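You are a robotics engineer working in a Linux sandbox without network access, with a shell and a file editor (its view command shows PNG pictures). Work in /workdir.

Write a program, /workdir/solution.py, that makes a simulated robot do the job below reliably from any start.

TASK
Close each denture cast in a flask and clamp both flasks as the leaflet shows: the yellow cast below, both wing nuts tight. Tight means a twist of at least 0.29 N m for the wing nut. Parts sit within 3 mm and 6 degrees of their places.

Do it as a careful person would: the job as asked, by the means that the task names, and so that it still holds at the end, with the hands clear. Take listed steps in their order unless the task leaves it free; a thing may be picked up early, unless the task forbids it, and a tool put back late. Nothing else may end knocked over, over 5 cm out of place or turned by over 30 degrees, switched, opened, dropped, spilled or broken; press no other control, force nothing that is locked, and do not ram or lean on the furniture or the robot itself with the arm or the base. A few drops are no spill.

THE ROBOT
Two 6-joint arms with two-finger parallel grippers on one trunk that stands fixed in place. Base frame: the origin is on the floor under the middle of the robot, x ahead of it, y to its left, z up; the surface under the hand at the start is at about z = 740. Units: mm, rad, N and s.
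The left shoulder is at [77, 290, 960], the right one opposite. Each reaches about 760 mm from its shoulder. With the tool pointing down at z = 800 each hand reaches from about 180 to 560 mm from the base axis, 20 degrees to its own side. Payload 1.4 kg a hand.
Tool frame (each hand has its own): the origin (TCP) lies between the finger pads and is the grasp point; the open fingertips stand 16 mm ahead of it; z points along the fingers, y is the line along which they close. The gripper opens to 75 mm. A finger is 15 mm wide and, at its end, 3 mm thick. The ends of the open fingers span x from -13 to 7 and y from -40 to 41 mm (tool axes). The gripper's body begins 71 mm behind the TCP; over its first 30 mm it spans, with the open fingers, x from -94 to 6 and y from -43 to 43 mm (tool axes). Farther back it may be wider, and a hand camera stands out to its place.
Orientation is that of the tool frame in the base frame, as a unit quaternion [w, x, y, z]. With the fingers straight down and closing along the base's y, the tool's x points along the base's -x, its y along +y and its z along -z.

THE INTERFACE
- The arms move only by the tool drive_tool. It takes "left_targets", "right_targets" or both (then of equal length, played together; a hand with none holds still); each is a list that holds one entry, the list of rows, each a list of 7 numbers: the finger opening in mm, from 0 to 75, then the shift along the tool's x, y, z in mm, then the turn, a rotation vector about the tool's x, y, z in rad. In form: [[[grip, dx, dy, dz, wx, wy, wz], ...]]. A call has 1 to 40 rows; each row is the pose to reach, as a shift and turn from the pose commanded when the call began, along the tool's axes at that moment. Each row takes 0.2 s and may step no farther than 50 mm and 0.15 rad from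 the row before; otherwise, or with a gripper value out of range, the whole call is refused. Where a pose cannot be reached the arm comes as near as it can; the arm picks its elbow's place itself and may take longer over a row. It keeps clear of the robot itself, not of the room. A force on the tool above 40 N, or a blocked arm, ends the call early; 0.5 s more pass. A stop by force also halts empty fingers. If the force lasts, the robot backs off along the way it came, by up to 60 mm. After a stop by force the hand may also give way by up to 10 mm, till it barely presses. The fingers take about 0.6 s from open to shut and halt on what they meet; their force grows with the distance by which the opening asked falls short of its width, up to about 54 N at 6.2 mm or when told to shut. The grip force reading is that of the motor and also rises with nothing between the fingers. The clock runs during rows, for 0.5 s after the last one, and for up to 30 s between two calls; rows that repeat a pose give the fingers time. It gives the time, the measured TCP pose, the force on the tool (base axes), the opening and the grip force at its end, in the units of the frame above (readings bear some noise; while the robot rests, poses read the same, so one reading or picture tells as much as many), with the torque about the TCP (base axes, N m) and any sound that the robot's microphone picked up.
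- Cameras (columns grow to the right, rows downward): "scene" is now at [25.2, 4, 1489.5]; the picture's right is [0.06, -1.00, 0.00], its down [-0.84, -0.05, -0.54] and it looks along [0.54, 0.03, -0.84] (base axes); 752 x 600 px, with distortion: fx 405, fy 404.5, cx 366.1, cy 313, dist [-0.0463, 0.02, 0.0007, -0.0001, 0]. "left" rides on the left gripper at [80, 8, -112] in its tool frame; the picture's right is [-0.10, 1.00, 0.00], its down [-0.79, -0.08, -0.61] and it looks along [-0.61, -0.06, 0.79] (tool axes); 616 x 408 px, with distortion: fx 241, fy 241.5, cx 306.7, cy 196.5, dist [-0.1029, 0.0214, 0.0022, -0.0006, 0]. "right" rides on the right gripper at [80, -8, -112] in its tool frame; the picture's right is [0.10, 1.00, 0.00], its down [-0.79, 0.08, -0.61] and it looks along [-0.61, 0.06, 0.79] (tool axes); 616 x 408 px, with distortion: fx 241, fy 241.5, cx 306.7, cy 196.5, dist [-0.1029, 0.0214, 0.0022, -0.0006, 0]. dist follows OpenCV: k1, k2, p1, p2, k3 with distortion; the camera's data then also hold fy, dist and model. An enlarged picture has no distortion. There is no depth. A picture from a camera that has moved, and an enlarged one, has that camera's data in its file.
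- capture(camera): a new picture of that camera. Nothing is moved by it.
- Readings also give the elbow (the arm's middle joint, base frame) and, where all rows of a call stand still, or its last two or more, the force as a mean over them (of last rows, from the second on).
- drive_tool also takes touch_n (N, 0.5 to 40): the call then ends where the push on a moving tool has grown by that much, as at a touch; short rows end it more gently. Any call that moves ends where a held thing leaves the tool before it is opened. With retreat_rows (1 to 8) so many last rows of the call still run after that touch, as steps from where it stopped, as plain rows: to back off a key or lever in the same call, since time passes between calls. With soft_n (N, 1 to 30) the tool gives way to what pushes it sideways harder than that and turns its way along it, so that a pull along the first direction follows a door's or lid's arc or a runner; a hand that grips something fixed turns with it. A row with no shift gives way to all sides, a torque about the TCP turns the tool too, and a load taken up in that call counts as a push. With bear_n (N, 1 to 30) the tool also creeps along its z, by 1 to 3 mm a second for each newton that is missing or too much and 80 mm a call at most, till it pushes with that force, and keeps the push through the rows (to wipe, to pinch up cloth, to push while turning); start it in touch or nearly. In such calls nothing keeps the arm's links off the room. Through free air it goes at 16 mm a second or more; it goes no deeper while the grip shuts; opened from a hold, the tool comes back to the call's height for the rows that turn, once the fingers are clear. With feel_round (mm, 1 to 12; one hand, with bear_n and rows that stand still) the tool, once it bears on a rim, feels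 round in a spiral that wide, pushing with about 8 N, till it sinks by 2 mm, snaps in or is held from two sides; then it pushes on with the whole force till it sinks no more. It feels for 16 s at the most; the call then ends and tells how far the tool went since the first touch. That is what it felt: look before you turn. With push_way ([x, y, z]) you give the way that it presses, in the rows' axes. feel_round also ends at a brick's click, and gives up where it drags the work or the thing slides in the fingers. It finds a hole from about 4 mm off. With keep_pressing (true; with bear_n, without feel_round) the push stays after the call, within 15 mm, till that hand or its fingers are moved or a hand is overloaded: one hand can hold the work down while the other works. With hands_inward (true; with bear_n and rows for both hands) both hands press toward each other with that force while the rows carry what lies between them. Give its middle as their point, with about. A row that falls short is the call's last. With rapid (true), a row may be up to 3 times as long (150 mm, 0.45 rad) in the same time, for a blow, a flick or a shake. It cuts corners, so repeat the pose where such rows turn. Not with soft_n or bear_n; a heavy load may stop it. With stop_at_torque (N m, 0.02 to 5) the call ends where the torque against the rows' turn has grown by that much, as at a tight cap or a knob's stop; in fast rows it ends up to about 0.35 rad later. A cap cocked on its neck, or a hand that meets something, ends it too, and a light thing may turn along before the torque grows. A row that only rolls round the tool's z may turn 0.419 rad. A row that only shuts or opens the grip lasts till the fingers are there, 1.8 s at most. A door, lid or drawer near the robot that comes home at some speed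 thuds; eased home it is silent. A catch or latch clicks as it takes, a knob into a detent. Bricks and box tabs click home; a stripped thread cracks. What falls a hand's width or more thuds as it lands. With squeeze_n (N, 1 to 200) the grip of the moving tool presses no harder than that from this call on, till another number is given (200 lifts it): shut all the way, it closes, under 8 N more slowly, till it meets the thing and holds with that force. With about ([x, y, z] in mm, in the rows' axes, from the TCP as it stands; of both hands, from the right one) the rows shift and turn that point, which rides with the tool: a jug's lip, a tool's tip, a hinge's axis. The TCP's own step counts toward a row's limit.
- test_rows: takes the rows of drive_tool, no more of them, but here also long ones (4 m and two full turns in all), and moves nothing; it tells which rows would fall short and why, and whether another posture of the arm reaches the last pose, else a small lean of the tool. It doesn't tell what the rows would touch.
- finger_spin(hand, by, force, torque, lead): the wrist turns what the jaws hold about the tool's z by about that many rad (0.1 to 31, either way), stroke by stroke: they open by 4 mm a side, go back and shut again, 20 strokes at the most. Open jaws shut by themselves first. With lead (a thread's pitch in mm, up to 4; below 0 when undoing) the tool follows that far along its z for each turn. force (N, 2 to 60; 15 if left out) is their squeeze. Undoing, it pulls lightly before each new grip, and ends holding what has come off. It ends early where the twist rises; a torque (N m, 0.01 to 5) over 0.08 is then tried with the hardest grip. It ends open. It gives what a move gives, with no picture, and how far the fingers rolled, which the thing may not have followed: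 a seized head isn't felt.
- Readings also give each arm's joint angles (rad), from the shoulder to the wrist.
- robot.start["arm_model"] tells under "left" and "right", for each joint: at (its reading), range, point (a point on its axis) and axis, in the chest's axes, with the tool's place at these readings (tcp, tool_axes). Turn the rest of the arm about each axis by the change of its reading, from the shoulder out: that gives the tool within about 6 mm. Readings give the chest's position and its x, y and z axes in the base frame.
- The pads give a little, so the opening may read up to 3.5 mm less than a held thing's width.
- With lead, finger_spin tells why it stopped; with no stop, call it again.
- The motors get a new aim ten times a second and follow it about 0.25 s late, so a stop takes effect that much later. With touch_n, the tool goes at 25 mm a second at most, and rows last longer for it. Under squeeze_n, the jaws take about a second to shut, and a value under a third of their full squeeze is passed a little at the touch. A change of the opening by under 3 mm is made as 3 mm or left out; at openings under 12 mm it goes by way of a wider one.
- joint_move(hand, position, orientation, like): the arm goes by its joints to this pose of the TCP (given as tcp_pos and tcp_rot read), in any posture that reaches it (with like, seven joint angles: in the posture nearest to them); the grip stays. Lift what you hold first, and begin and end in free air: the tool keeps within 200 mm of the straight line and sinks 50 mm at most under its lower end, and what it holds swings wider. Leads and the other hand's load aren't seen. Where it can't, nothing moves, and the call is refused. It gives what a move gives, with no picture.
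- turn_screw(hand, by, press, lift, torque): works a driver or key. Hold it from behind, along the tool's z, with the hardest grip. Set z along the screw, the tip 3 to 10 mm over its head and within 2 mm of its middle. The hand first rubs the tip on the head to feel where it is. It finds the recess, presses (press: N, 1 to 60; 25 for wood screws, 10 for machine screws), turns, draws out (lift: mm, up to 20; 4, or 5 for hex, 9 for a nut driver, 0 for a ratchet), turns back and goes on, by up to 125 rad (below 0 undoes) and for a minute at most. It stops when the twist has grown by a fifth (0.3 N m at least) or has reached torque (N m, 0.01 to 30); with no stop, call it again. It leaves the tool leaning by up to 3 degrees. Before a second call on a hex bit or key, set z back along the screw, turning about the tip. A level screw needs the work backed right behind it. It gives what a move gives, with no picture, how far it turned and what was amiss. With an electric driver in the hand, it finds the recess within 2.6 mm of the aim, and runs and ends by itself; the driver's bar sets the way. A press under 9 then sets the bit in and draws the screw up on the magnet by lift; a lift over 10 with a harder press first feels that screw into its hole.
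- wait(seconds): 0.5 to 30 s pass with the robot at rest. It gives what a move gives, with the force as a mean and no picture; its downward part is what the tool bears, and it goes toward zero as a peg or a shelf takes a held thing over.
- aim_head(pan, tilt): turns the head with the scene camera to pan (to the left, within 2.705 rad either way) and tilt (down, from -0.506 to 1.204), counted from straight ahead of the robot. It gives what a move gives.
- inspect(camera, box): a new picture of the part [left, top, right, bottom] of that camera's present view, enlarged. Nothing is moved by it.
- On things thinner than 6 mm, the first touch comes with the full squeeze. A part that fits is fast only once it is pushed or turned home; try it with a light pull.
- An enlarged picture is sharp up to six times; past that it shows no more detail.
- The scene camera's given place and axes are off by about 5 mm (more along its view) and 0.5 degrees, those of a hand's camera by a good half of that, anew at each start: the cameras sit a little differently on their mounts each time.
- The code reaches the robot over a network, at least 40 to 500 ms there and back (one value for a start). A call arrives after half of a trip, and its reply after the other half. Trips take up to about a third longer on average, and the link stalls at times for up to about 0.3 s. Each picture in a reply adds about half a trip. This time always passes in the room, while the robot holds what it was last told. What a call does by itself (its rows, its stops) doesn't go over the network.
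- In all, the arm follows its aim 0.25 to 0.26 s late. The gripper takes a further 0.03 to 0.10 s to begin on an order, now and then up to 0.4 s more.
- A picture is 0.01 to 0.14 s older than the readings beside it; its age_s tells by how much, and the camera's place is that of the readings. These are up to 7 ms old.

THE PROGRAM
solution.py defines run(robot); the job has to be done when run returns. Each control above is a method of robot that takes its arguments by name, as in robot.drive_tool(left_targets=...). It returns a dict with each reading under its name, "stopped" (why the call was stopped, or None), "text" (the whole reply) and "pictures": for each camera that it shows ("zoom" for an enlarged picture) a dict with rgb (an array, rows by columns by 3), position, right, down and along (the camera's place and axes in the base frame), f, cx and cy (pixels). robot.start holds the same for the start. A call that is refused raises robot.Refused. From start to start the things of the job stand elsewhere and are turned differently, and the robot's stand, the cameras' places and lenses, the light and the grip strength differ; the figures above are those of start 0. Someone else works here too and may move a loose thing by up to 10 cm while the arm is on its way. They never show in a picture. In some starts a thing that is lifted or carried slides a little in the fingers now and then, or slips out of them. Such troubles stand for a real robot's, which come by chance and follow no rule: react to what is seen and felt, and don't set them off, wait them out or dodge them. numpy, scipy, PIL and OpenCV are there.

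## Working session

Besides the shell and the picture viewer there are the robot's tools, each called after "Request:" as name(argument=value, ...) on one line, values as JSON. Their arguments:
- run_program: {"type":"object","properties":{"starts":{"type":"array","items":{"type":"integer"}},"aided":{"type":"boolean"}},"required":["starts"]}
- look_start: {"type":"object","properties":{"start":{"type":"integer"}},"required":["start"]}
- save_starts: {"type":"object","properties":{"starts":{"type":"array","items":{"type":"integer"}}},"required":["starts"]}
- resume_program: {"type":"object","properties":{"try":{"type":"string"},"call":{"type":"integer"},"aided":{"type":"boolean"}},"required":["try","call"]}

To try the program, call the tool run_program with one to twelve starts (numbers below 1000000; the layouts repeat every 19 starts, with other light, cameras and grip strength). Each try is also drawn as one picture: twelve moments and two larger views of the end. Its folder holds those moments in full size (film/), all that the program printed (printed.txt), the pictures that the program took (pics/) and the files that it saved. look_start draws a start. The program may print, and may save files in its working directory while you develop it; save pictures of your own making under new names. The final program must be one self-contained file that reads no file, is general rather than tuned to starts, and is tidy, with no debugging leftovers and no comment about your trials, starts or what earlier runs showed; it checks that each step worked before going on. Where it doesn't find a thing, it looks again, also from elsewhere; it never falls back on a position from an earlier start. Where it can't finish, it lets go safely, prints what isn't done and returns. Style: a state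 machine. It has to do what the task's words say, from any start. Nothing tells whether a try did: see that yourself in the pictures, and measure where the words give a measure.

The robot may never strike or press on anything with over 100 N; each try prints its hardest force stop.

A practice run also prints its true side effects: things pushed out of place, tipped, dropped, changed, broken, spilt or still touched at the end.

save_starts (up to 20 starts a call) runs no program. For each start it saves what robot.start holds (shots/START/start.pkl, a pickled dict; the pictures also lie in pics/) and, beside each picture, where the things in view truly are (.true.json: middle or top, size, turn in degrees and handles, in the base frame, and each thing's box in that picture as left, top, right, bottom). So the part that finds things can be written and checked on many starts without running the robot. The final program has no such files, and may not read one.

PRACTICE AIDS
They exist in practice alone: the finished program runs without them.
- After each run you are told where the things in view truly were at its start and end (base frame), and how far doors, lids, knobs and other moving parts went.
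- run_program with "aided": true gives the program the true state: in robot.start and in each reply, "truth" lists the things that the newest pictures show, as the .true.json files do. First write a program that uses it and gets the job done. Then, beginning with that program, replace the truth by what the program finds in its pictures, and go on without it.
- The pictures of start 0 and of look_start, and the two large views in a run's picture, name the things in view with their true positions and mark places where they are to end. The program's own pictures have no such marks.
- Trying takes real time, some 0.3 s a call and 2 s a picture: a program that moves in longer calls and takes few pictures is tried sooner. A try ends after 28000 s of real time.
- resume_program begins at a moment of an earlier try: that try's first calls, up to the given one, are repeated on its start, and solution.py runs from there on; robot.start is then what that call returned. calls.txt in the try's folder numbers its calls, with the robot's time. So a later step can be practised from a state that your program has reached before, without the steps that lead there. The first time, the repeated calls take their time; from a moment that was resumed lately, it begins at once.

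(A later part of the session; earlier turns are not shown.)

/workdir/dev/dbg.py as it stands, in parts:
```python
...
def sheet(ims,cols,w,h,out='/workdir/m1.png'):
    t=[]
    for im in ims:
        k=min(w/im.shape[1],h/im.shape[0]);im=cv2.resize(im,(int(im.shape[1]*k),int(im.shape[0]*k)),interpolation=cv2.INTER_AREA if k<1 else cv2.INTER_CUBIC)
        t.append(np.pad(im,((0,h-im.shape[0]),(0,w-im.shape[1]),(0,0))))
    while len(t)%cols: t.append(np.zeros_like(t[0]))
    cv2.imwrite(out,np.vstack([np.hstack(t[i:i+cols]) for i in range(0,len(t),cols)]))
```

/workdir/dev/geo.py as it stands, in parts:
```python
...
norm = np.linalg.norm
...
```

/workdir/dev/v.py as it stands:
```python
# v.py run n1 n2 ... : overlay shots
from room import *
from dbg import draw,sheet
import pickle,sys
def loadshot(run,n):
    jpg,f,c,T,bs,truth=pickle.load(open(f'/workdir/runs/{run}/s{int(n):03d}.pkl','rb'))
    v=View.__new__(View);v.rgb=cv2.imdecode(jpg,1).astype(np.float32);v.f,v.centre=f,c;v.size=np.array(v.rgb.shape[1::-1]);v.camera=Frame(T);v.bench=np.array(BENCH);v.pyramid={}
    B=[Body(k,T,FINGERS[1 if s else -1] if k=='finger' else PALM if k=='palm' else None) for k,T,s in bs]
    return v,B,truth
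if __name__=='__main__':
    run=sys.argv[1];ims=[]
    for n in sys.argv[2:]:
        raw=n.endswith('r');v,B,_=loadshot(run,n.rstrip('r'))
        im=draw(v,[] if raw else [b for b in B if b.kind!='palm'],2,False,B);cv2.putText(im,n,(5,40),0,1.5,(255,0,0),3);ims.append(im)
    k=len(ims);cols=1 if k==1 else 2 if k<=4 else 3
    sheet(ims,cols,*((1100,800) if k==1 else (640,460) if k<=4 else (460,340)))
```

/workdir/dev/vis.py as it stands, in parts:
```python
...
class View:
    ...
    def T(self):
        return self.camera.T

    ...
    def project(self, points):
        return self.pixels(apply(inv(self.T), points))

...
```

```bash
cd /workdir; grep -v '  shot\|locate . w1\|held s1 ' runs/018_start7/log.txt | cut -c1-200; cat runs/018_start7/printed.txt | tail
```

```text
   0 c75 STATE choose robot time None
   0 c75 clamp [369.0  17.2] -87.17 reach 399.6
   0 c75 MOVE ('yellow cast', 'right', np.float64(3.6), 'p', 0, array([ 389.0, -379.0]), True)
   0 c75 STATE take robot time None
  11 c78   f l n35 [-2.2  5.8  2.6  6.8 10.1  3.0] mm [-1.6 -1.3 -2.4] None [ 0.3  0.5 -0.5]
  15 c79   f r n17 [ 4.0  2.9 13.7 -1.6  2.8  2.6] mm [-4.1  3.6 -3.8] None [ 1.0 -0.2 -0.3]
  18 c81   f r n8 [-0.4 -1.0 -2.1  4.5 -1.9  2.0] mm [-0.3 -0.4  0.7] None [-1.5 -0.1 -0.1]
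  21 c83   f r n1 [ 0.1  0.3 -0.8  5.3 -1.5 -0.2] mm [-1.0  0.2  0.0] None [-0.6  0.2  0.0]
  22 c84   f r n7 [-3.2 -0.2 -0.4 -5.1  1.0  0.1] mm [ 1.1 -1.5  0.2] None [-0.5  0.4 -0.9]
  23 c85   f r n1 [-0.3  0.4 -0.4 -2.4 -3.8  1.9] mm [ 0.3 -0.9 -0.2] None [-0.5  0.0 -0.7]
  23 c85 at grasp [-1.0  0.5 -0.2 -0.1  0.1  0.1]
  25 c86 gripped yellow cast 65.1 of 63 force 22.4
  28 c87   f r n6 [ 2.4  6.5 -2.9  2.7  0.2 -2.0] mm [-0.2  1.0 -1.5] yellow cast [ 1.1 -0.5 -1.4]
  29 c88   held s2.5 share 0.23 seen 204 [-6.5  3.3 -3.4 -1.0  2.3  6.7]
  29 c88   held s5 share 0.59 seen 201 [-7.9  4.2 -0.2 -0.7  1.3 13.7]
  29 c88 STATE put_on robot time 215.6
  38 c89   f r n23 [-0.6 -7.3  4.8  0.8  5.4 -2.8] mm [-1.1  0.2  2.1] yellow cast [-1.7 -1.5 -1.8]
  43 c91   f r n9 [ 0.2 -9.9  7.3 -2.2 -0.8  1.4] mm [-0.1 -0.1  2.6] yellow cast [-3.3 -3.4 -0.9]
  44 c92 line up [ 3.1  3.4 -9.2  1.1  0.4  0.0] step [  0.0  31.0 -19.5   0.0   3.1   0.0]
  46 c93   f r n1 [ 0.1 -4.3  4.5  0.7  5.9 -1.9] mm [-1.3  0.3  1.1] yellow cast [-2.6 -2.2 -0.5]
  47 c94 line up [ 2.2 -0.0 -0.8  0.6 -0.4  0.3] step [ 0.0  0.0  0.0 -6.3 -6.0  6.3]
  49 c95   f r n1 [ 0.6 -0.6 -0.1  0.5  1.2  2.7] mm [-0.3  0.2  0.3] yellow cast [-0.8 -2.1 -1.5]
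  50 c96 line up [ 1.0  0.1 -0.5  0.5 -0.7 -0.3] step [0.0 0.0 0.0 0.0 0.0 0.0]
  53 c97 lowered [ 2.7  1.4  0.3  1.0 -1.3 -0.4] [-3.8 -5.1  3.6]
  54 c98 seen    [ 2.5  0.8 -0.3  1.3 -2.7 -0.5] ('TRUE', 'yellow denture cast', [371.0, 11.0, 774.0], -86.0, 1, [760.0, 788.0])
  57 c99   f r n4 [-0.9 15.7 -4.5  2.8  0.3 -0.3] mm [-1.1 -1.5 -5.7] yellow cast [ 4.3  3.0 -1.2]
  58 c100 line up [ 6.9  4.2  3.4  1.9 -4.1 -0.5] step [  0.0 -48.0  64.8 -78.8  -9.8  -9.6]
  60 c101   f r n1 [-0.2 15.4  2.1  5.9  4.6  3.7] mm [-3.8 -2.7 -6.8] yellow cast [ 2.4  1.9 -1.1]
  61 c102 line up [ 1.6  0.8  6.1  0.6 -2.2 -0.1] step [  0.0 -38.4  42.2 -40.9  -3.6  -3.5]
  63 c103   f r n1 [-0.0  9.3 -4.6  2.4  1.6  0.5] mm [-0.6 -0.3 -2.9] yellow cast [ 0.5  0.3 -2.2]
  64 c104 line up [-0.2 -0.5  2.6 -0.4 -0.9 -0.0] step [0.0 0.0 0.0 0.0 0.0 0.0]
  67 c105 lowered [ 2.3  1.1  0.1  0.2 -1.6 -0.1] [-2.2 -1.5  3.3]
  68 c106 seen    [ 2.0  0.7 -0.5  0.4 -2.3 -0.2] ('TRUE', 'yellow denture cast', [372.0, 10.0, 774.0], -87.0, 1, [760.0, 788.0])
  72 c107   f r n4 [-1.5  6.2 -9.7 -0.7  2.1 -0.3] mm [ 1.8  1.2 -0.6] yellow cast [ 3.7  3.3 -1.5]
  73 c108 line up [ 3.5  1.9 -1.6  0.8 -2.7 -0.0] step [  0.0 -22.0  43.6 -49.7  -5.0   0.0]
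  75 c109   f r n1 [  1.2  16.7 -13.8   7.7  -3.5  -0.1] mm [-0.2 -0.3 -4.1] yellow cast [ 3.1  2.1 -0.3]
  76 c110 line up [-1.3 -0.2  3.9  0.0 -1.3 -0.1] step [  0.0 -11.7   5.3   0.0   0.0  -8.4]
  78 c111   f r n1 [-0.0  6.2 -3.6 -0.0  1.3 -2.4] mm [-0.1  0.3 -1.9] yellow cast [ 1.7  1.5 -2.3]
  79 c112 line up [-0.8 -0.5  1.9  0.0 -1.4  0.6] step [0.0 0.0 0.0 0.0 0.0 0.0]
  82 c113 lowered [ 1.6  1.3  0.2  0.6 -2.1  0.4] [-2.9 -3.9  2.7]
  83 c114 seen    [ 1.7  0.6 -0.4  0.8 -2.9  0.4] ('TRUE', 'yellow denture cast', [372.0, 11.0, 774.0], -88.0, 1, [760.0, 788.0])
  83 c114 STATE leave robot time 254.9
  89 c117   f r n5 [ 1.1 -3.7  4.8 -2.6 -1.7 -0.4] mm [-0.3  0.0  0.5] None [-1.7 -1.1  0.0]
  90 c118   judge s1.2 share 0.72 seen 183 [-0.1  0.8 -0.8  0.3  0.2 -0.6]
  90 c118 SITS yellow cast [ 1.9 -0.3  0.4  0.5 -3.2  1.0] [366.8  17.7 759.2] ('TRUE', 'yellow denture cast', [372.0, 11.0, 773.0], -88.0, 0, [760.0, 786.0])
  90 c118 STATE choose robot time 260.2
  90 c118 clamp [369.0  17.2] -87.17 reach 399.6
  91 c118 MOVE ('ring', 'left', np.float64(1.8), 'p', 0, array([456.0, 416.0]), True)
  91 c118 STATE take robot time 260.2
  96 c119   f r n20 [  3.4 -13.3  -2.7  13.5  -1.9  -0.1] mm [-1.0  3.5  3.6] None [-1.0  1.0  0.2]
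 100 c120   f l n18 [  0.4 -12.3   3.5  -5.1  -6.4  -2.7] mm [ 1.7 -0.3  4.8] None [-0.9 -1.5  0.6]
 103 c122   f l n8 [ 3.4 -8.8  9.0 -4.8  0.6  4.7] mm [-0.6  1.6  1.7] None [-4.4 -2.8 -0.2]
 105 c124   f l n1 [ 0.3 -0.1 -1.5 -0.4  2.4  0.7] mm [0.4 0.7 0.3] None [-3.1 -0.9  0.5]
 106 c125   f l n7 [ 4.2 -2.6  0.1 -2.3  2.4 -4.2] mm [0.1 2.5 1.0] None [-2.6 -1.3 -0.2]
 107 c126   f l n1 [ 4.7 -0.2  1.0 -0.9 -4.0 -1.8] mm [-0.5  1.4  0.0] None [-2.2 -0.6 -0.6]
 108 c127   f l n1 [-1.0  0.2 -0.8  1.1 -0.3 -1.5] mm [ 0.1 -0.5  0.1] None [-2.9 -0.5  0.1]
 108 c127 at grasp [ 0.4 -0.3 -0.9  0.2 -0.5  1.0]
 110 c128 gripped ring 4.2 of 3.9 force 50.9
 112 c129   f l n6 [-0.7 21.1  3.7 -1.8  6.6  1.8] mm [ -4.2  -0.8 -10.5] ring [ 0.9  0.5 -4.5]
 114 c130 STATE put_on robot time 288.6
 138 c133   f l n55 [ 6.2  6.2  0.4  4.3 -8.2 -5.3] mm [-0.9  1.7 -2.2] ring [-0.4  1.0 -3.6]
 143 c135   f l n11 [ 4.3 -1.1  5.4 -4.6  3.3 -0.3] mm [ 0.9  2.2 -0.6] ring [-0.7  0.7 -2.9]
 145 c136 line up [ 2.4 -6.0 -5.5 -1.2 -0.6 -0.6] step [  0.0  15.6   0.0 -21.7 -10.2 -10.6]
 147 c137   f l n1 [-1.4  5.7 -0.5 10.2 -5.0  1.5] mm [-3.1  1.2 -2.3] ring [-2.0  0.8 -4.4]
 148 c138 line up [ 2.6 -1.0  2.7 -0.2 -0.7 -0.2] step [  0.0  -5.1   0.0 -10.2   5.6   0.0]
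 150 c139   f l n1 [-0.2  4.4 -0.1  5.5  2.4  0.0] mm [-1.1  1.6 -1.6] ring [-1.7  1.5 -3.2]
 151 c140 line up [ 0.4 -1.5  2.0 -0.4 -0.2 -0.2] step [ 0.0 -4.4  0.0 -5.2 -3.6  0.0]
 153 c141   f l n1 [-0.7  4.5 -0.7 -4.7  0.1 -0.0] mm [ 0.4 -0.7 -1.4] ring [-0.8  1.8 -2.9]
 154 c142 line up [-0.9  0.6  1.2 -0.1  0.1 -0.2] step [ 0.0 -3.6  0.0  4.7  0.0 -3.8]
 156 c143   f l n1 [ 0.4  3.5 -0.5  2.0  0.2  0.7] mm [-0.4  0.7 -1.2] ring [-0.3  0.6 -3.9]
 157 c144 line up [ 0.2 -0.6  1.3 -0.4 -0.1 -0.1] step [0.0 0.0 0.0 0.0 0.0 0.0]
 160 c145 lowered [ 2.0 -0.6  0.8 -0.7 -0.5  0.0] [-0.9  0.6 -1.0]
 161 c146 seen    [ 0.8  0.3  0.5 -0.3 -0.2 -0.2] ('TRUE', 'flask ring', [372.0, 11.0, 793.0], -87.0, 0, [776.0, 809.0])
 161 c146 STATE leave robot time 323.1
 166 c149   f l n5 [ 2.1 16.2 -6.0  5.1  0.4 -3.2] mm [-0.2  1.4 -4.6] None [-0.2  0.2 -1.1]
 167 c150   judge s1.2 share 0.67 seen 203 [ 0.2  0.0 -0.5 -0.1 -0.2  0.0]
 167 c150 SITS ring [ 0.6  0.2  1.0 -0.2 -0.0 -0.2] [368.0  17.2 774.6] ('TRUE', 'flask ring', [372.0, 11.0, 792.0], -87.0, 0, [776.0, 808.0])
 167 c150 STATE choose robot time 328.7
 167 c150 clamp [369.0  17.2] -87.17 reach 399.6
 167 c150 MOVE ('lid', 'right', np.float64(0.2), 'p', 0, array([ 495.0, -244.0]), True)
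 167 c150 STATE take robot time 328.7
 178 c153   f l n35 [-0.1  2.9 -2.4  5.7  3.1  5.0] mm [-0.5 -0.6 -0.3] None [-0.4 -1.0 -0.4]
 181 c154   f r n15 [ 2.6  0.5 17.1  1.3 10.7 -0.9] mm [-5.1  2.5 -3.6] None [-1.2 -0.9  0.2]
 184 c156   f r n8 [ 1.6 11.5  7.4 -6.1 -3.0 -0.8] mm [-2.9 -0.1 -6.8] None [1.6 0.4 0.7]
 186 c158   f r n1 [ 0.2  7.5 -1.5  0.2 -3.8 -0.0] mm [-0.9 -0.7 -3.0] None [ 1.6  0.4 -0.3]
 188 c159   f r n5 [-1.4  5.8 -6.5 -0.2  0.7 -5.0] mm [ 1.0 -0.2 -1.2] None [-1.2 -0.1 -0.5]
 188 c159 at grasp [-1.1 -0.3  1.1 -0.0 -0.1  0.4]
 189 c160 gripped lid 13.8 of 14 force 51.1
 192 c161   f r n6 [  0.9   1.8 -18.4   6.8   0.3   1.9] mm [3.3 0.7 3.2] lid [ 2.5 -0.3 -4.0]
 193 c162 STATE put_on robot time 361.8
 204 c163   f r n20 [ 0.0 -3.3  4.0 -7.3  5.3 -0.7] mm [0.2 1.4 0.9] lid [-2.7 -3.6 -4.4]
 210 c165   f r n8 [-1.6 -8.1  2.1  5.6  0.1 -0.0] mm [-0.3 -1.1  3.2] lid [-1.4 -0.7 -3.9]
 211 c166 line up [  3.1   3.1 -10.7   1.4  -1.7   0.1] step [  0.0  34.7 -19.8   0.0   0.0   0.0]
 214 c167   f r n1 [  0.4  -3.2 -15.3   4.2  -0.2   0.1] mm [2.6 2.4 4.8] lid [-0.3 -0.4 -3.1]
 215 c168 line up [-2.0 -1.7 -4.9  1.0 -1.1  0.1] step [ 0.0  5.6 11.6  0.0  0.0  0.0]
 218 c169   f r n1 [ 0.6  2.3 -2.7  1.6  0.3  0.0] mm [-0.2  0.3 -0.4] lid [-3.3 -4.1 -3.7]
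 219 c170 line up [ 0.0 -0.2  0.2  1.2 -1.4  0.0] step [0.0 0.0 0.0 0.0 0.0 0.0]
 223 c171 lowered [ 0.7  0.9 -0.7  1.6 -1.7  0.0] [-4.5 -4.4  1.1]
 224 c172   locate r w3 f594 share 0.48 seen 242 [-0.2  0.2  0.4  0.1 -0.1 -0.0]
 225 c172 seen    [ 0.6  0.4 -1.3  1.3 -1.2  0.1] ('TRUE', 'flask lid', [371.0, 11.0, 809.0], -87.0, 1, [802.0, 816.0])
 225 c172 STATE leave robot time 380.5
 231 c175   f r n5 [ -0.1   5.9 -18.6  -0.6  -0.1   1.7] mm [3.3 2.6 1.4] None [2.3 1.7 0.5]
 232 c176   judge s1.2 share 0.86 seen 159 [ 0.2  0.0 -0.7  1.1 -0.6 -0.2]
 232 c176 SITS lid [ 0.4  0.4 -0.6  0.2 -0.5  0.3] [367.6  16.8 803.2] ('TRUE', 'flask lid', [372.0, 11.0, 807.0], -87.0, 0, [802.0, 813.0])
 232 c176 STATE choose robot time 385.9
 232 c176 clamp [369.0  17.2] -87.17 reach 399.6
 232 c176 MOVE ('bottom', 'left', np.float64(1.8), 'p', -10, array([535.0, 140.0]), True)
 232 c176 STATE take robot time 385.9
 238 c177   f r n25 [ -1.8 -11.1  -2.3  -4.2 -12.1  -0.0] mm [-2.0 -1.7  3.8] None [ 0.0 -0.3 -1.0]
 242 c178   f l n21 [-3.0  2.6 -2.2 11.7 -7.8 -4.8] mm [-3.3 -2.4 -0.6] None [-4.0  0.1 -0.4]
 245 c180   f l n8 [  2.8   7.9 -22.5  14.5   4.1   2.6] mm [2.0 1.9 1.4] None [ 1.5 -0.9 -0.4]
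 247 c182   f l n1 [-0.4 -1.0 10.2 -6.2  2.1  1.3] mm [-1.1  0.3 -2.3] None [ 3.0 -0.4  0.1]
 249 c183   f l n6 [ 0.5  0.7 -8.1  1.7 -0.2  6.2] mm [ 2.1 -0.0  1.8] None [-1.9 -0.3  0.0]
 250 c184   f l n1 [ 0.1 -1.3 -4.0 -1.8 -0.2  1.1] mm [ 1.8 -0.2  1.9] None [ 0.2 -0.5  0.5]
 251 c185   f l n1 [ 0.6  0.2 -1.8  0.8  0.2 -0.1] mm [0.4 0.3 0.4] None [ 0.2 -1.1 -0.2]
 251 c185 at grasp [-0.4 -0.5 -0.6  0.0  0.0 -0.1]
 252 c186 gripped bottom 8.1 of 7.1 force 50.6
 255 c187   f l n6 [-0.4 28.8  5.5 -5.4 41.8  0.2] mm [ -3.9   7.1 -19.1] bottom [ 7.4 -0.6 -6.3]
 256 c188 STATE put_on robot time 416.2
 278 c191   f l n50 [ 1.3 24.4  9.8 -3.6 -4.5  2.1] mm [ -2.6   2.4 -13.8] bottom [ 0.9 -1.9 -7.4]
 286 c193   f l n14 [ 2.2 -4.5 11.1 -2.0 -5.0  7.3] mm [-2.0  2.6 -1.4] bottom [-1.4  0.6 -5.8]
 287 c194 line up [ 2.8 -5.2 -4.9 -1.3 -1.1 -0.9] step [  0.0  14.5   0.0 -22.0  -3.2 -13.9]
 290 c195   f l n1 [-0.9 -3.2  0.5 -0.2 -7.1 -4.0] mm [-0.8 -1.4  0.6] bottom [ 1.1  0.0 -5.1]
 291 c196 line up [ 1.1  1.2 -0.6 -0.2 -0.8  0.1] step [0.0 0.0 0.0 0.0 7.3 2.7]
 293 c197   f l n1 [-0.6  0.1 -0.1 -0.1 -7.1 -0.7] mm [-0.9 -1.0 -0.5] bottom [-0.4  1.3 -6.8]
 295 c198 line up [ 1.0  1.2 -0.6 -0.2 -0.8  0.1] step [0.0 0.0 0.0 0.0 7.9 0.0]
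 297 c199   f l n1 [ 1.0  0.2 -0.4 -0.4  2.1 -0.1] mm [0.6 0.4 0.2] bottom [ 0.0  1.0 -5.3]
 298 c200 line up [-0.6 -0.3 -1.0 -0.6 -0.4  0.1] step [0.0 0.0 0.0 0.0 0.0 0.0]
 302 c201 lowered [-0.6 -0.9  1.2 -0.8 -0.5  0.0] [-1.0  0.6 -4.4]
 304 c202 seen    [-0.7 -0.4  0.7 -0.3 -0.3 -0.2] ('TRUE', 'flask bottom', [373.0, 11.0, 827.0], -87.0, 0, [813.0, 841.0])
 304 c202 STATE leave robot time 447.5
 310 c205   f l n5 [ 3.0 10.2  4.3 -4.3  0.2 -5.0] mm [ 0.0  1.8 -4.7] None [-0.3 -1.4 -0.5]
 311 c206   judge s1.2 share 0.87 seen 265 [-0.2 -0.3 -0.4 -0.2 -0.1 -0.2]
 311 c206 SITS bottom [-0.6 -0.1  1.2 -0.0 -0.1  0.0] [369.5  17.3 812.2] ('TRUE', 'flask bottom', [373.0, 11.0, 826.0], -87.0, 0, [813.0, 840.0])
 311 c206 STATE choose robot time 453.0
 311 c206 clamp [369.0  17.2] -87.17 reach 399.6
 311 c206 MOVE ('blue cast', 'right', np.float64(3.8), 'p', 10, array([ 530.0, -379.0]), True)
 311 c206 STATE take robot time 453.0
 321 c209   f l n33 [ 3.5 -4.2  7.7 -5.0 -4.1 -1.9] mm [-0.6 -0.4 -1.0] None [ 0.5 -1.1 -0.8]
 324 c210   f r n17 [-3.1 -0.5 -0.1  0.9  5.9  5.1] mm [-0.4 -0.5  0.4] None [ 1.2 -1.1 -0.1]
 327 c212   f r n8 [-0.7  0.6  6.5 -5.8 -2.0  2.1] mm [-0.8 -0.5 -1.9] None [ 0.1  0.3 -0.8]
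 329 c214   f r n1 [-0.9  6.0 -2.3  1.7 -0.7  2.0] mm [-0.9 -0.4 -2.3] None [-0.9 -0.6 -0.6]
 331 c215   f r n6 [-1.6 -2.3  7.1 -5.8  2.2 -3.4] mm [-0.3 -0.3 -0.6] None [-1.3  0.0 -0.8]
 331 c215 at grasp [-0.3 -0.2  0.6 -0.1  0.1  0.3]
 333 c216 gripped blue cast 60.6 of 63 force 23.7
 336 c217   f r n6 [ -0.1   5.6 -12.8   0.3   0.1   0.2] mm [ 2.7 -0.6  0.5] blue cast [ 2.5 -1.3 -2.1]
 337 c218 STATE put_on robot time 485.9
 344 c219   f r n15 [-1.6  7.7 -2.8  7.0  1.2  1.1] mm [-1.1 -1.3 -2.7] blue cast [-2.9 -1.4 -2.9]
 351 c221   f r n12 [ 0.5  4.8 -9.5 10.5 -1.2 -6.2] mm [-0.4 -0.0  0.3] blue cast [ 4.1  1.4 -0.4]
 352 c222 line up [ 2.7  3.1 -7.2  1.7 -1.3  0.5] step [  0.0   0.0  28.3 -39.6   4.7   7.5]
 354 c223   f r n1 [ 0.2 -0.4  5.0  2.9 -4.7 -0.6] mm [-1.1 -1.8 -1.1] blue cast [ 1.6  0.8 -1.5]
 356 c224 line up [ 2.5  2.2  1.3  0.8 -3.6 -0.1] step [ 12.1 -40.4  61.9 -63.3 -30.0 -10.0]
 358 c225   f r n1 [  1.2 -12.1   9.6   0.1   5.8   1.0] mm [-2.2  0.0  2.9] blue cast [ 0.5 -0.3 -1.9]
 359 c226 line up [ 3.6  0.3 -3.2  0.6 -1.6 -0.1] step [  0.0   6.9   0.0 -10.3 -11.0   0.0]
 361 c227   f r n1 [-0.2 -5.1 -1.6 -5.7  0.6 -0.1] mm [1.7 1.6 2.7] blue cast [-0.4 -1.3 -0.8]
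 363 c228 line up [-1.2 -1.5 -2.7  0.5 -0.4  0.0] step [0.0 0.0 7.7 0.0 0.0 2.6]
 365 c229   f r n1 [ 0.9 -0.5 -5.1 -0.0 -0.4  0.5] mm [0.9 1.2 1.5] blue cast [ 0.5  0.9 -0.3]
 366 c230 line up [-0.9 -1.1 -2.3  0.6 -0.5 -0.2] step [0.0 0.0 5.9 0.0 0.0 0.0]
 369 c231   f r n1 [-0.3  0.7 -1.0  0.5 -0.1  0.1] mm [ 0.2 -0.0 -0.0] blue cast [-2.3 -1.6 -1.7]
 370 c232 line up [ 0.4 -0.2 -1.1  0.6 -0.9 -0.1] step [0.0 0.0 0.0 0.0 0.0 0.0]
 374 c233 lowered [ 2.1  1.3 -0.5  1.2 -1.6 -0.1] [-1.7 -1.4  3.6]
 375 c234 seen    [ 1.7  1.0 -0.9  1.2 -1.5 -0.2] ('TRUE', 'blue denture cast', [373.0, 11.0, 833.0], -87.0, 2, [819.0, 847.0])
 375 c234 STATE leave robot time 510.7
 383 c237   f r n5 [  0.6   2.5 -12.4   1.4  -3.0   1.5] mm [2.2 1.6 2.0] None [ 2.7  2.1 -0.4]
 384 c238   judge s1.2 share 0.59 seen 192 [-0.8  0.4 -0.9  0.7  0.9 -0.1]
 384 c238 SITS blue cast [ 2.5  0.5  0.0  0.5 -2.5 -0.2] [367.0  16.8 819.4] ('TRUE', 'blue denture cast', [373.0, 11.0, 832.0], -87.0, 0, [819.0, 845.0])
 384 c238 TROUBLE Trouble('the blue cast sits badly')
 384 c238 STATE recover robot time 516.2
 384 c238 STATE choose robot time 516.2
 384 c238 clamp [369.0  17.2] -87.17 reach 399.6
 384 c238 MOVE None
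```

```bash
cd /workdir/dev; grep 'shot' ../runs/018_start7/log.txt | awk '$2~/^c(82|88|92|118|213|218|238|234)$/'; grep -A3 'gripped.*cast' ../runs/018_start7/log.txt | grep held;  grep -B3 'STATE put_on' ../runs/018_start7/log.txt | grep 'held s'; grep -B3 'locate r w3' ../runs/018_start7/log.txt
```

```text
  19 c82   shot 2 at
  29 c88   shot 3 held
  44 c92   shot 5 at
  44 c92   shot 6 held
  90 c118   shot 29 at
  90 c118   shot 30 judge
 328 c213   shot 80 at
 337 c218   shot 81 held
 375 c234   shot 95 at
 375 c234   shot 96 held
 384 c238   shot 97 at
 384 c238   shot 98 judge
  29 c88   held s1 share 0.10 seen 198 [-0.7  0.4  0.1 -0.2 -0.7 -0.4]
  29 c88   held s2.5 share 0.23 seen 204 [-6.5  3.3 -3.4 -1.0  2.3  6.7]
 337 c218   held s1 share 0.54 seen 182 [-0.0 -0.1  0.4  0.0 -0.7 -0.0]
 337 c218   shot 81 held
  29 c88   held s2.5 share 0.23 seen 204 [-6.5  3.3 -3.4 -1.0  2.3  6.7]
  29 c88   held s5 share 0.59 seen 201 [-7.9  4.2 -0.2 -0.7  1.3 13.7]
 114 c130   held s1 share 0.84 seen 230 [-1.0 -0.2  0.5  0.3  0.2  1.8]
 193 c162   held s1 share 0.91 seen 167 [-0.1 -0.1 -0.2  0.1  0.3 -0.4]
 256 c188   held s1 share 0.72 seen 255 [-3.3 -0.2  0.7 -0.2  0.4  3.0]
 337 c218   held s1 share 0.54 seen 182 [-0.0 -0.1  0.4  0.0 -0.7 -0.0]
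 219 c170 line up [ 0.0 -0.2  0.2  1.2 -1.4  0.0] step [0.0 0.0 0.0 0.0 0.0 0.0]
 223 c171 lowered [ 0.7  0.9 -0.7  1.6 -1.7  0.0] [-4.5 -4.4  1.1]
 224 c172   locate r w1 f594 share 0.44 seen 240 [ 0.1  0.3  0.1  0.0 -0.0 -0.0]
 224 c172   locate r w3 f594 share 0.48 seen 242 [-0.2  0.2  0.4  0.1 -0.1 -0.0]
```

```bash
cd /workdir/dev; python3 v.py 018_start7 2 3 30 81; cp ../m1.png ../m2.png;  python3 v.py 018_start7 98
```

```text
(no output)
```

View /workdir/m2.png

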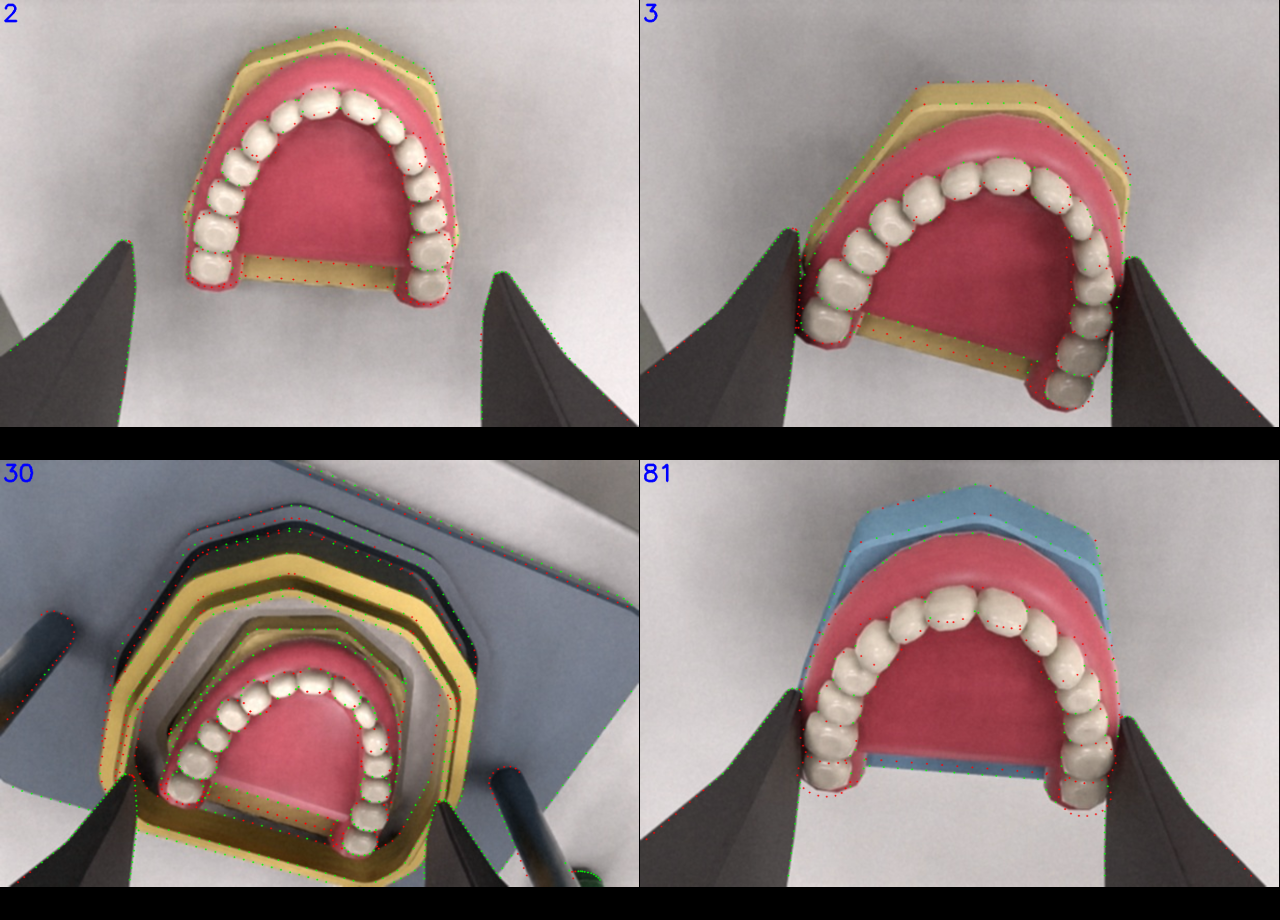

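View /workdir/m1.png

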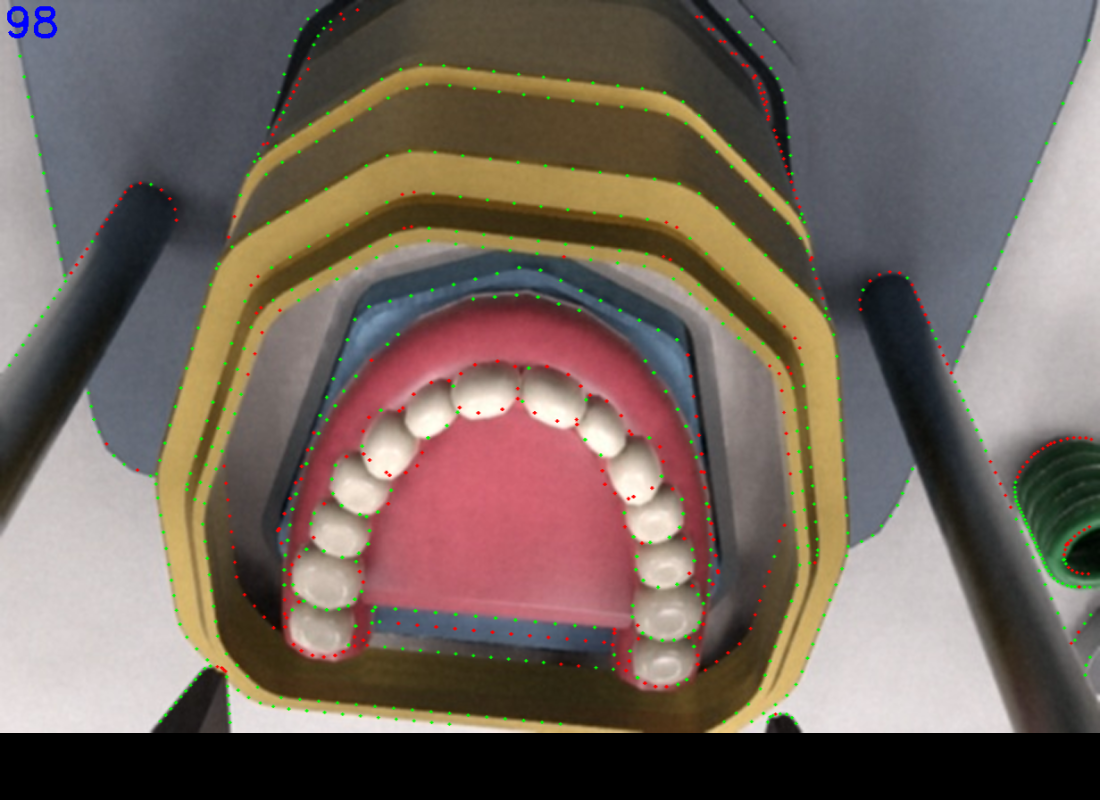

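```bash
cd /workdir/dev; cat fitgeo.py; sed -n 1,12p par.py; grep -n "cast" par.py | head; python3 - <<'E'
from v import *
ims=[]
for run,n in (('018_start7',2),('018_start7',81)):
    v,B,_=loadshot(run,n)
    c=min([b for b in B if 'cast' in b.kind],key=lambda b:norm(b.middle-v.T[:3,3]))
    px=v.project(c.cloud);a=np.maximum(px.min(0)-6,0).astype(int);e=(px.max(0)+6).astype(int)
    ims.append(v.rgb[a[1]:e[1],a[0]:e[0],::-1].astype(np.uint8))
sheet(ims,2,700,760)
E
```

```text
from dbg import *
from par import *
import sys,time,json
K={'flask clamp':'clamp','flask bottom':'bottom','flask ring':'ring','flask lid':'lid','pressure plate':'plate','red yoke':'yoke','green spring':'spring','wing nut':'nut','yellow denture cast':'yellow','blue denture cast':'blue'}
S=shapes(P0)
def things(d):
    t=d['truth'];return [x for x in (t['things'] if isinstance(t,dict) else t) if x['name'] in K]
def body(t):
    k=K[t['name']];return Body(k,S[k],flat(*t['centre'][:2],rad(t['yaw']))@shift(-S[k].middle[0],-S[k].middle[1]))
LEVEL=information([.4,.4,.01,.01,.01,.35])
def setup(run):
    D=load(run);B={}
    def get(d):
        out=[]
        for t in things(d):
            key=(t['name'],tuple(t['centre']))
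            if key not in B: B[key]=body(t)
            out.append(B[key])
        return out
    allb=get(D['scene']);cam=Camera(stated_pose(D['scene']));pairs=[];priors={cam:(cam.T,information([8,8,8,1,1,1]))}
    v=View(D['scene'],cam);sweep([(v,b) for b in allb],cam,priors[cam][1],allb,most=500);refine([(v,b) for b in allb],priors,allb)
    views={}
    for n,d in D.items():
        if n[:2]=='s_':
            v=View(d,cam);views[n]=v;bs=get(d);pairs+=[(v,b) for b in bs if v.shows(v.project(b.middle),30)]
    refine(pairs,priors,allb,(6,4,3))
    print(run,'scene',np.round(gap(cam.T,priors[cam][0])*[1,1,1,57.3,57.3,57.3],2),support(pairs,allb))
    hand=[]
    for n,d in D.items():
        if n[:2]=='h_' and n[-1]!='z':
            c=Camera(stated_pose(d));T0=c.T;bs=get(d);v=View(d,c);vz=View(D[n+'_z'],c);views[n]=v;views[n+'_z']=vz
            for w in(v,vz):
                yy,xx=np.mgrid[:w.size[1],:w.size[0]];dark=w.rgb.max(2)<.42*np.percentile(w.rgb.max(2),80);grey=np.ptp(w.rgb,axis=2)<22
                lab,_=ndimage.label(ndimage.binary_opening(dark&grey,iterations=2));r=w.rays(np.stack([xx,yy],-1))
                ids=np.unique(lab[(r[...,1]>-.05)&(abs(r[...,0])<.6)&(abs(r[...,0])>.24)]);w.hidden=ndimage.binary_dilation(np.isin(lab,ids[ids>0]),iterations=5)|((r[...,1]>.33)&(abs(r[...,0])<.7))
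            if not bs: continue
            info=np.linalg.inv(np.linalg.inv(information([4,4,4,.3,.3,.3]))+(lambda A:A@np.linalg.inv(information([.01,.01,.01,3,3,3]))@A.T)(np.block([[np.eye(3),np.cross(np.eye(3),-T0[:3,:3]@[0,0,140.]).T*-1],[np.zeros((3,3)),np.eye(3)]]).T.T))
            info=information([9,9,9,3,3,3])
            pp=[(v,b) for b in bs];sweep(pp,c,info,bs,tries=4000,most=300);refine(pp,{c:(T0,info)},bs,(8,5,3,3))
            pp+=[(vz,b) for b in bs if vz.shows(vz.project(b.middle),0)];refine(pp,{c:(T0,info)},bs,(4,3))
            su=support(pp,bs)
            if su[0]>.5: pairs+=pp;priors[c]=(T0,info);hand.append((n,d,c))
            else: print('  bad',n,np.round(su,2))
    for b in B.values(): priors[b]=(b.T,LEVEL)
    return dict(D=D,pairs=pairs,priors=priors,bodies=list(B.values()),views=views,hand=hand,cam=cam)
if __name__=='__main__':
    t=time.time();R=[setup('009_start%d'%s) for s in(1,4,9)];print(time.time()-t)
    for r in R:
        for d in r['D'].values(): d.pop('rgb')
        for v in r['views'].values(): v.pyramid={};v.rgb=v.rgb.astype(np.uint8)
    pickle.dump(R,open('R.pkl','wb'))
from mdl import *
P0=dict(d0x=16.6,d0y=-43.8,d1x=36.2,d1y=-31.2,d2x=48,d2y=2.5,d3y=27,d4x=37.5,d4y=41,dr=8,
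 ring_h=32,ring_w=3.6,ring_ch=.3,
 b_h=22,b_top=27,b_l0=4.2,b_l1=4.8,b_in=6.2,b_pl=12,b_c=3.2,b_cz=10,b_fl=6,b_gap=0.6,b_dy=0,
 c0y=-32,c1x=21.5,c1y=-24,c2x=33,c2y=9.5,c3x=26,c3y=25,
 l_z=5,l_top=11,l_p0=6,l_p1=4.2,l_bar=7,l_hx=29,l_hy=16,l_hc=0,
 k_x=86,k_y=56,k_r=10,k_h=10,k_rim=14,k_g0=.8,k_g1=3.6,k_g2=6,k_gz=11,k_dy=0,post=66,post_r=5,post_h=196,post_t=192.5,tip_r=4,
 p_x=83,p_y=24,p_r=10,p_h=10,p_hole=6,y_x=83,y_y=13,y_r=10,y_h=12,y_hole=6,
 s_r=10.5,s_in=6,s_h=30,n_r=10,n_h=12,n_in=5,w_t=2,w0z=2,w1x=18,w1z=7,w2x=24,w2z=19,w3x=22,w3z=23,w4x=15.5,w4z=23,w5x=9.5,w5z=12,
 c_h=9,c_h2=10.5,c_in=1.5,a_x=25,a_y=26,a_b=48,a_z=15,a_w=6.2,a_h=5.5,pal_y=16,pal_z=17,t_z=22.3,t_h=3.8,
 t0=.17,t1=.43,t2=.66,t3=.86,t4=1.04,t5=1.24,t6=1.44,t_x=25,t_b=48,ta0=4.3,ta1=3.8,ta2=4.8,tw0=2.8,tw1=4,tw2=4.8,cs=0)
P0.update(post=68,s_in=6.2)
```

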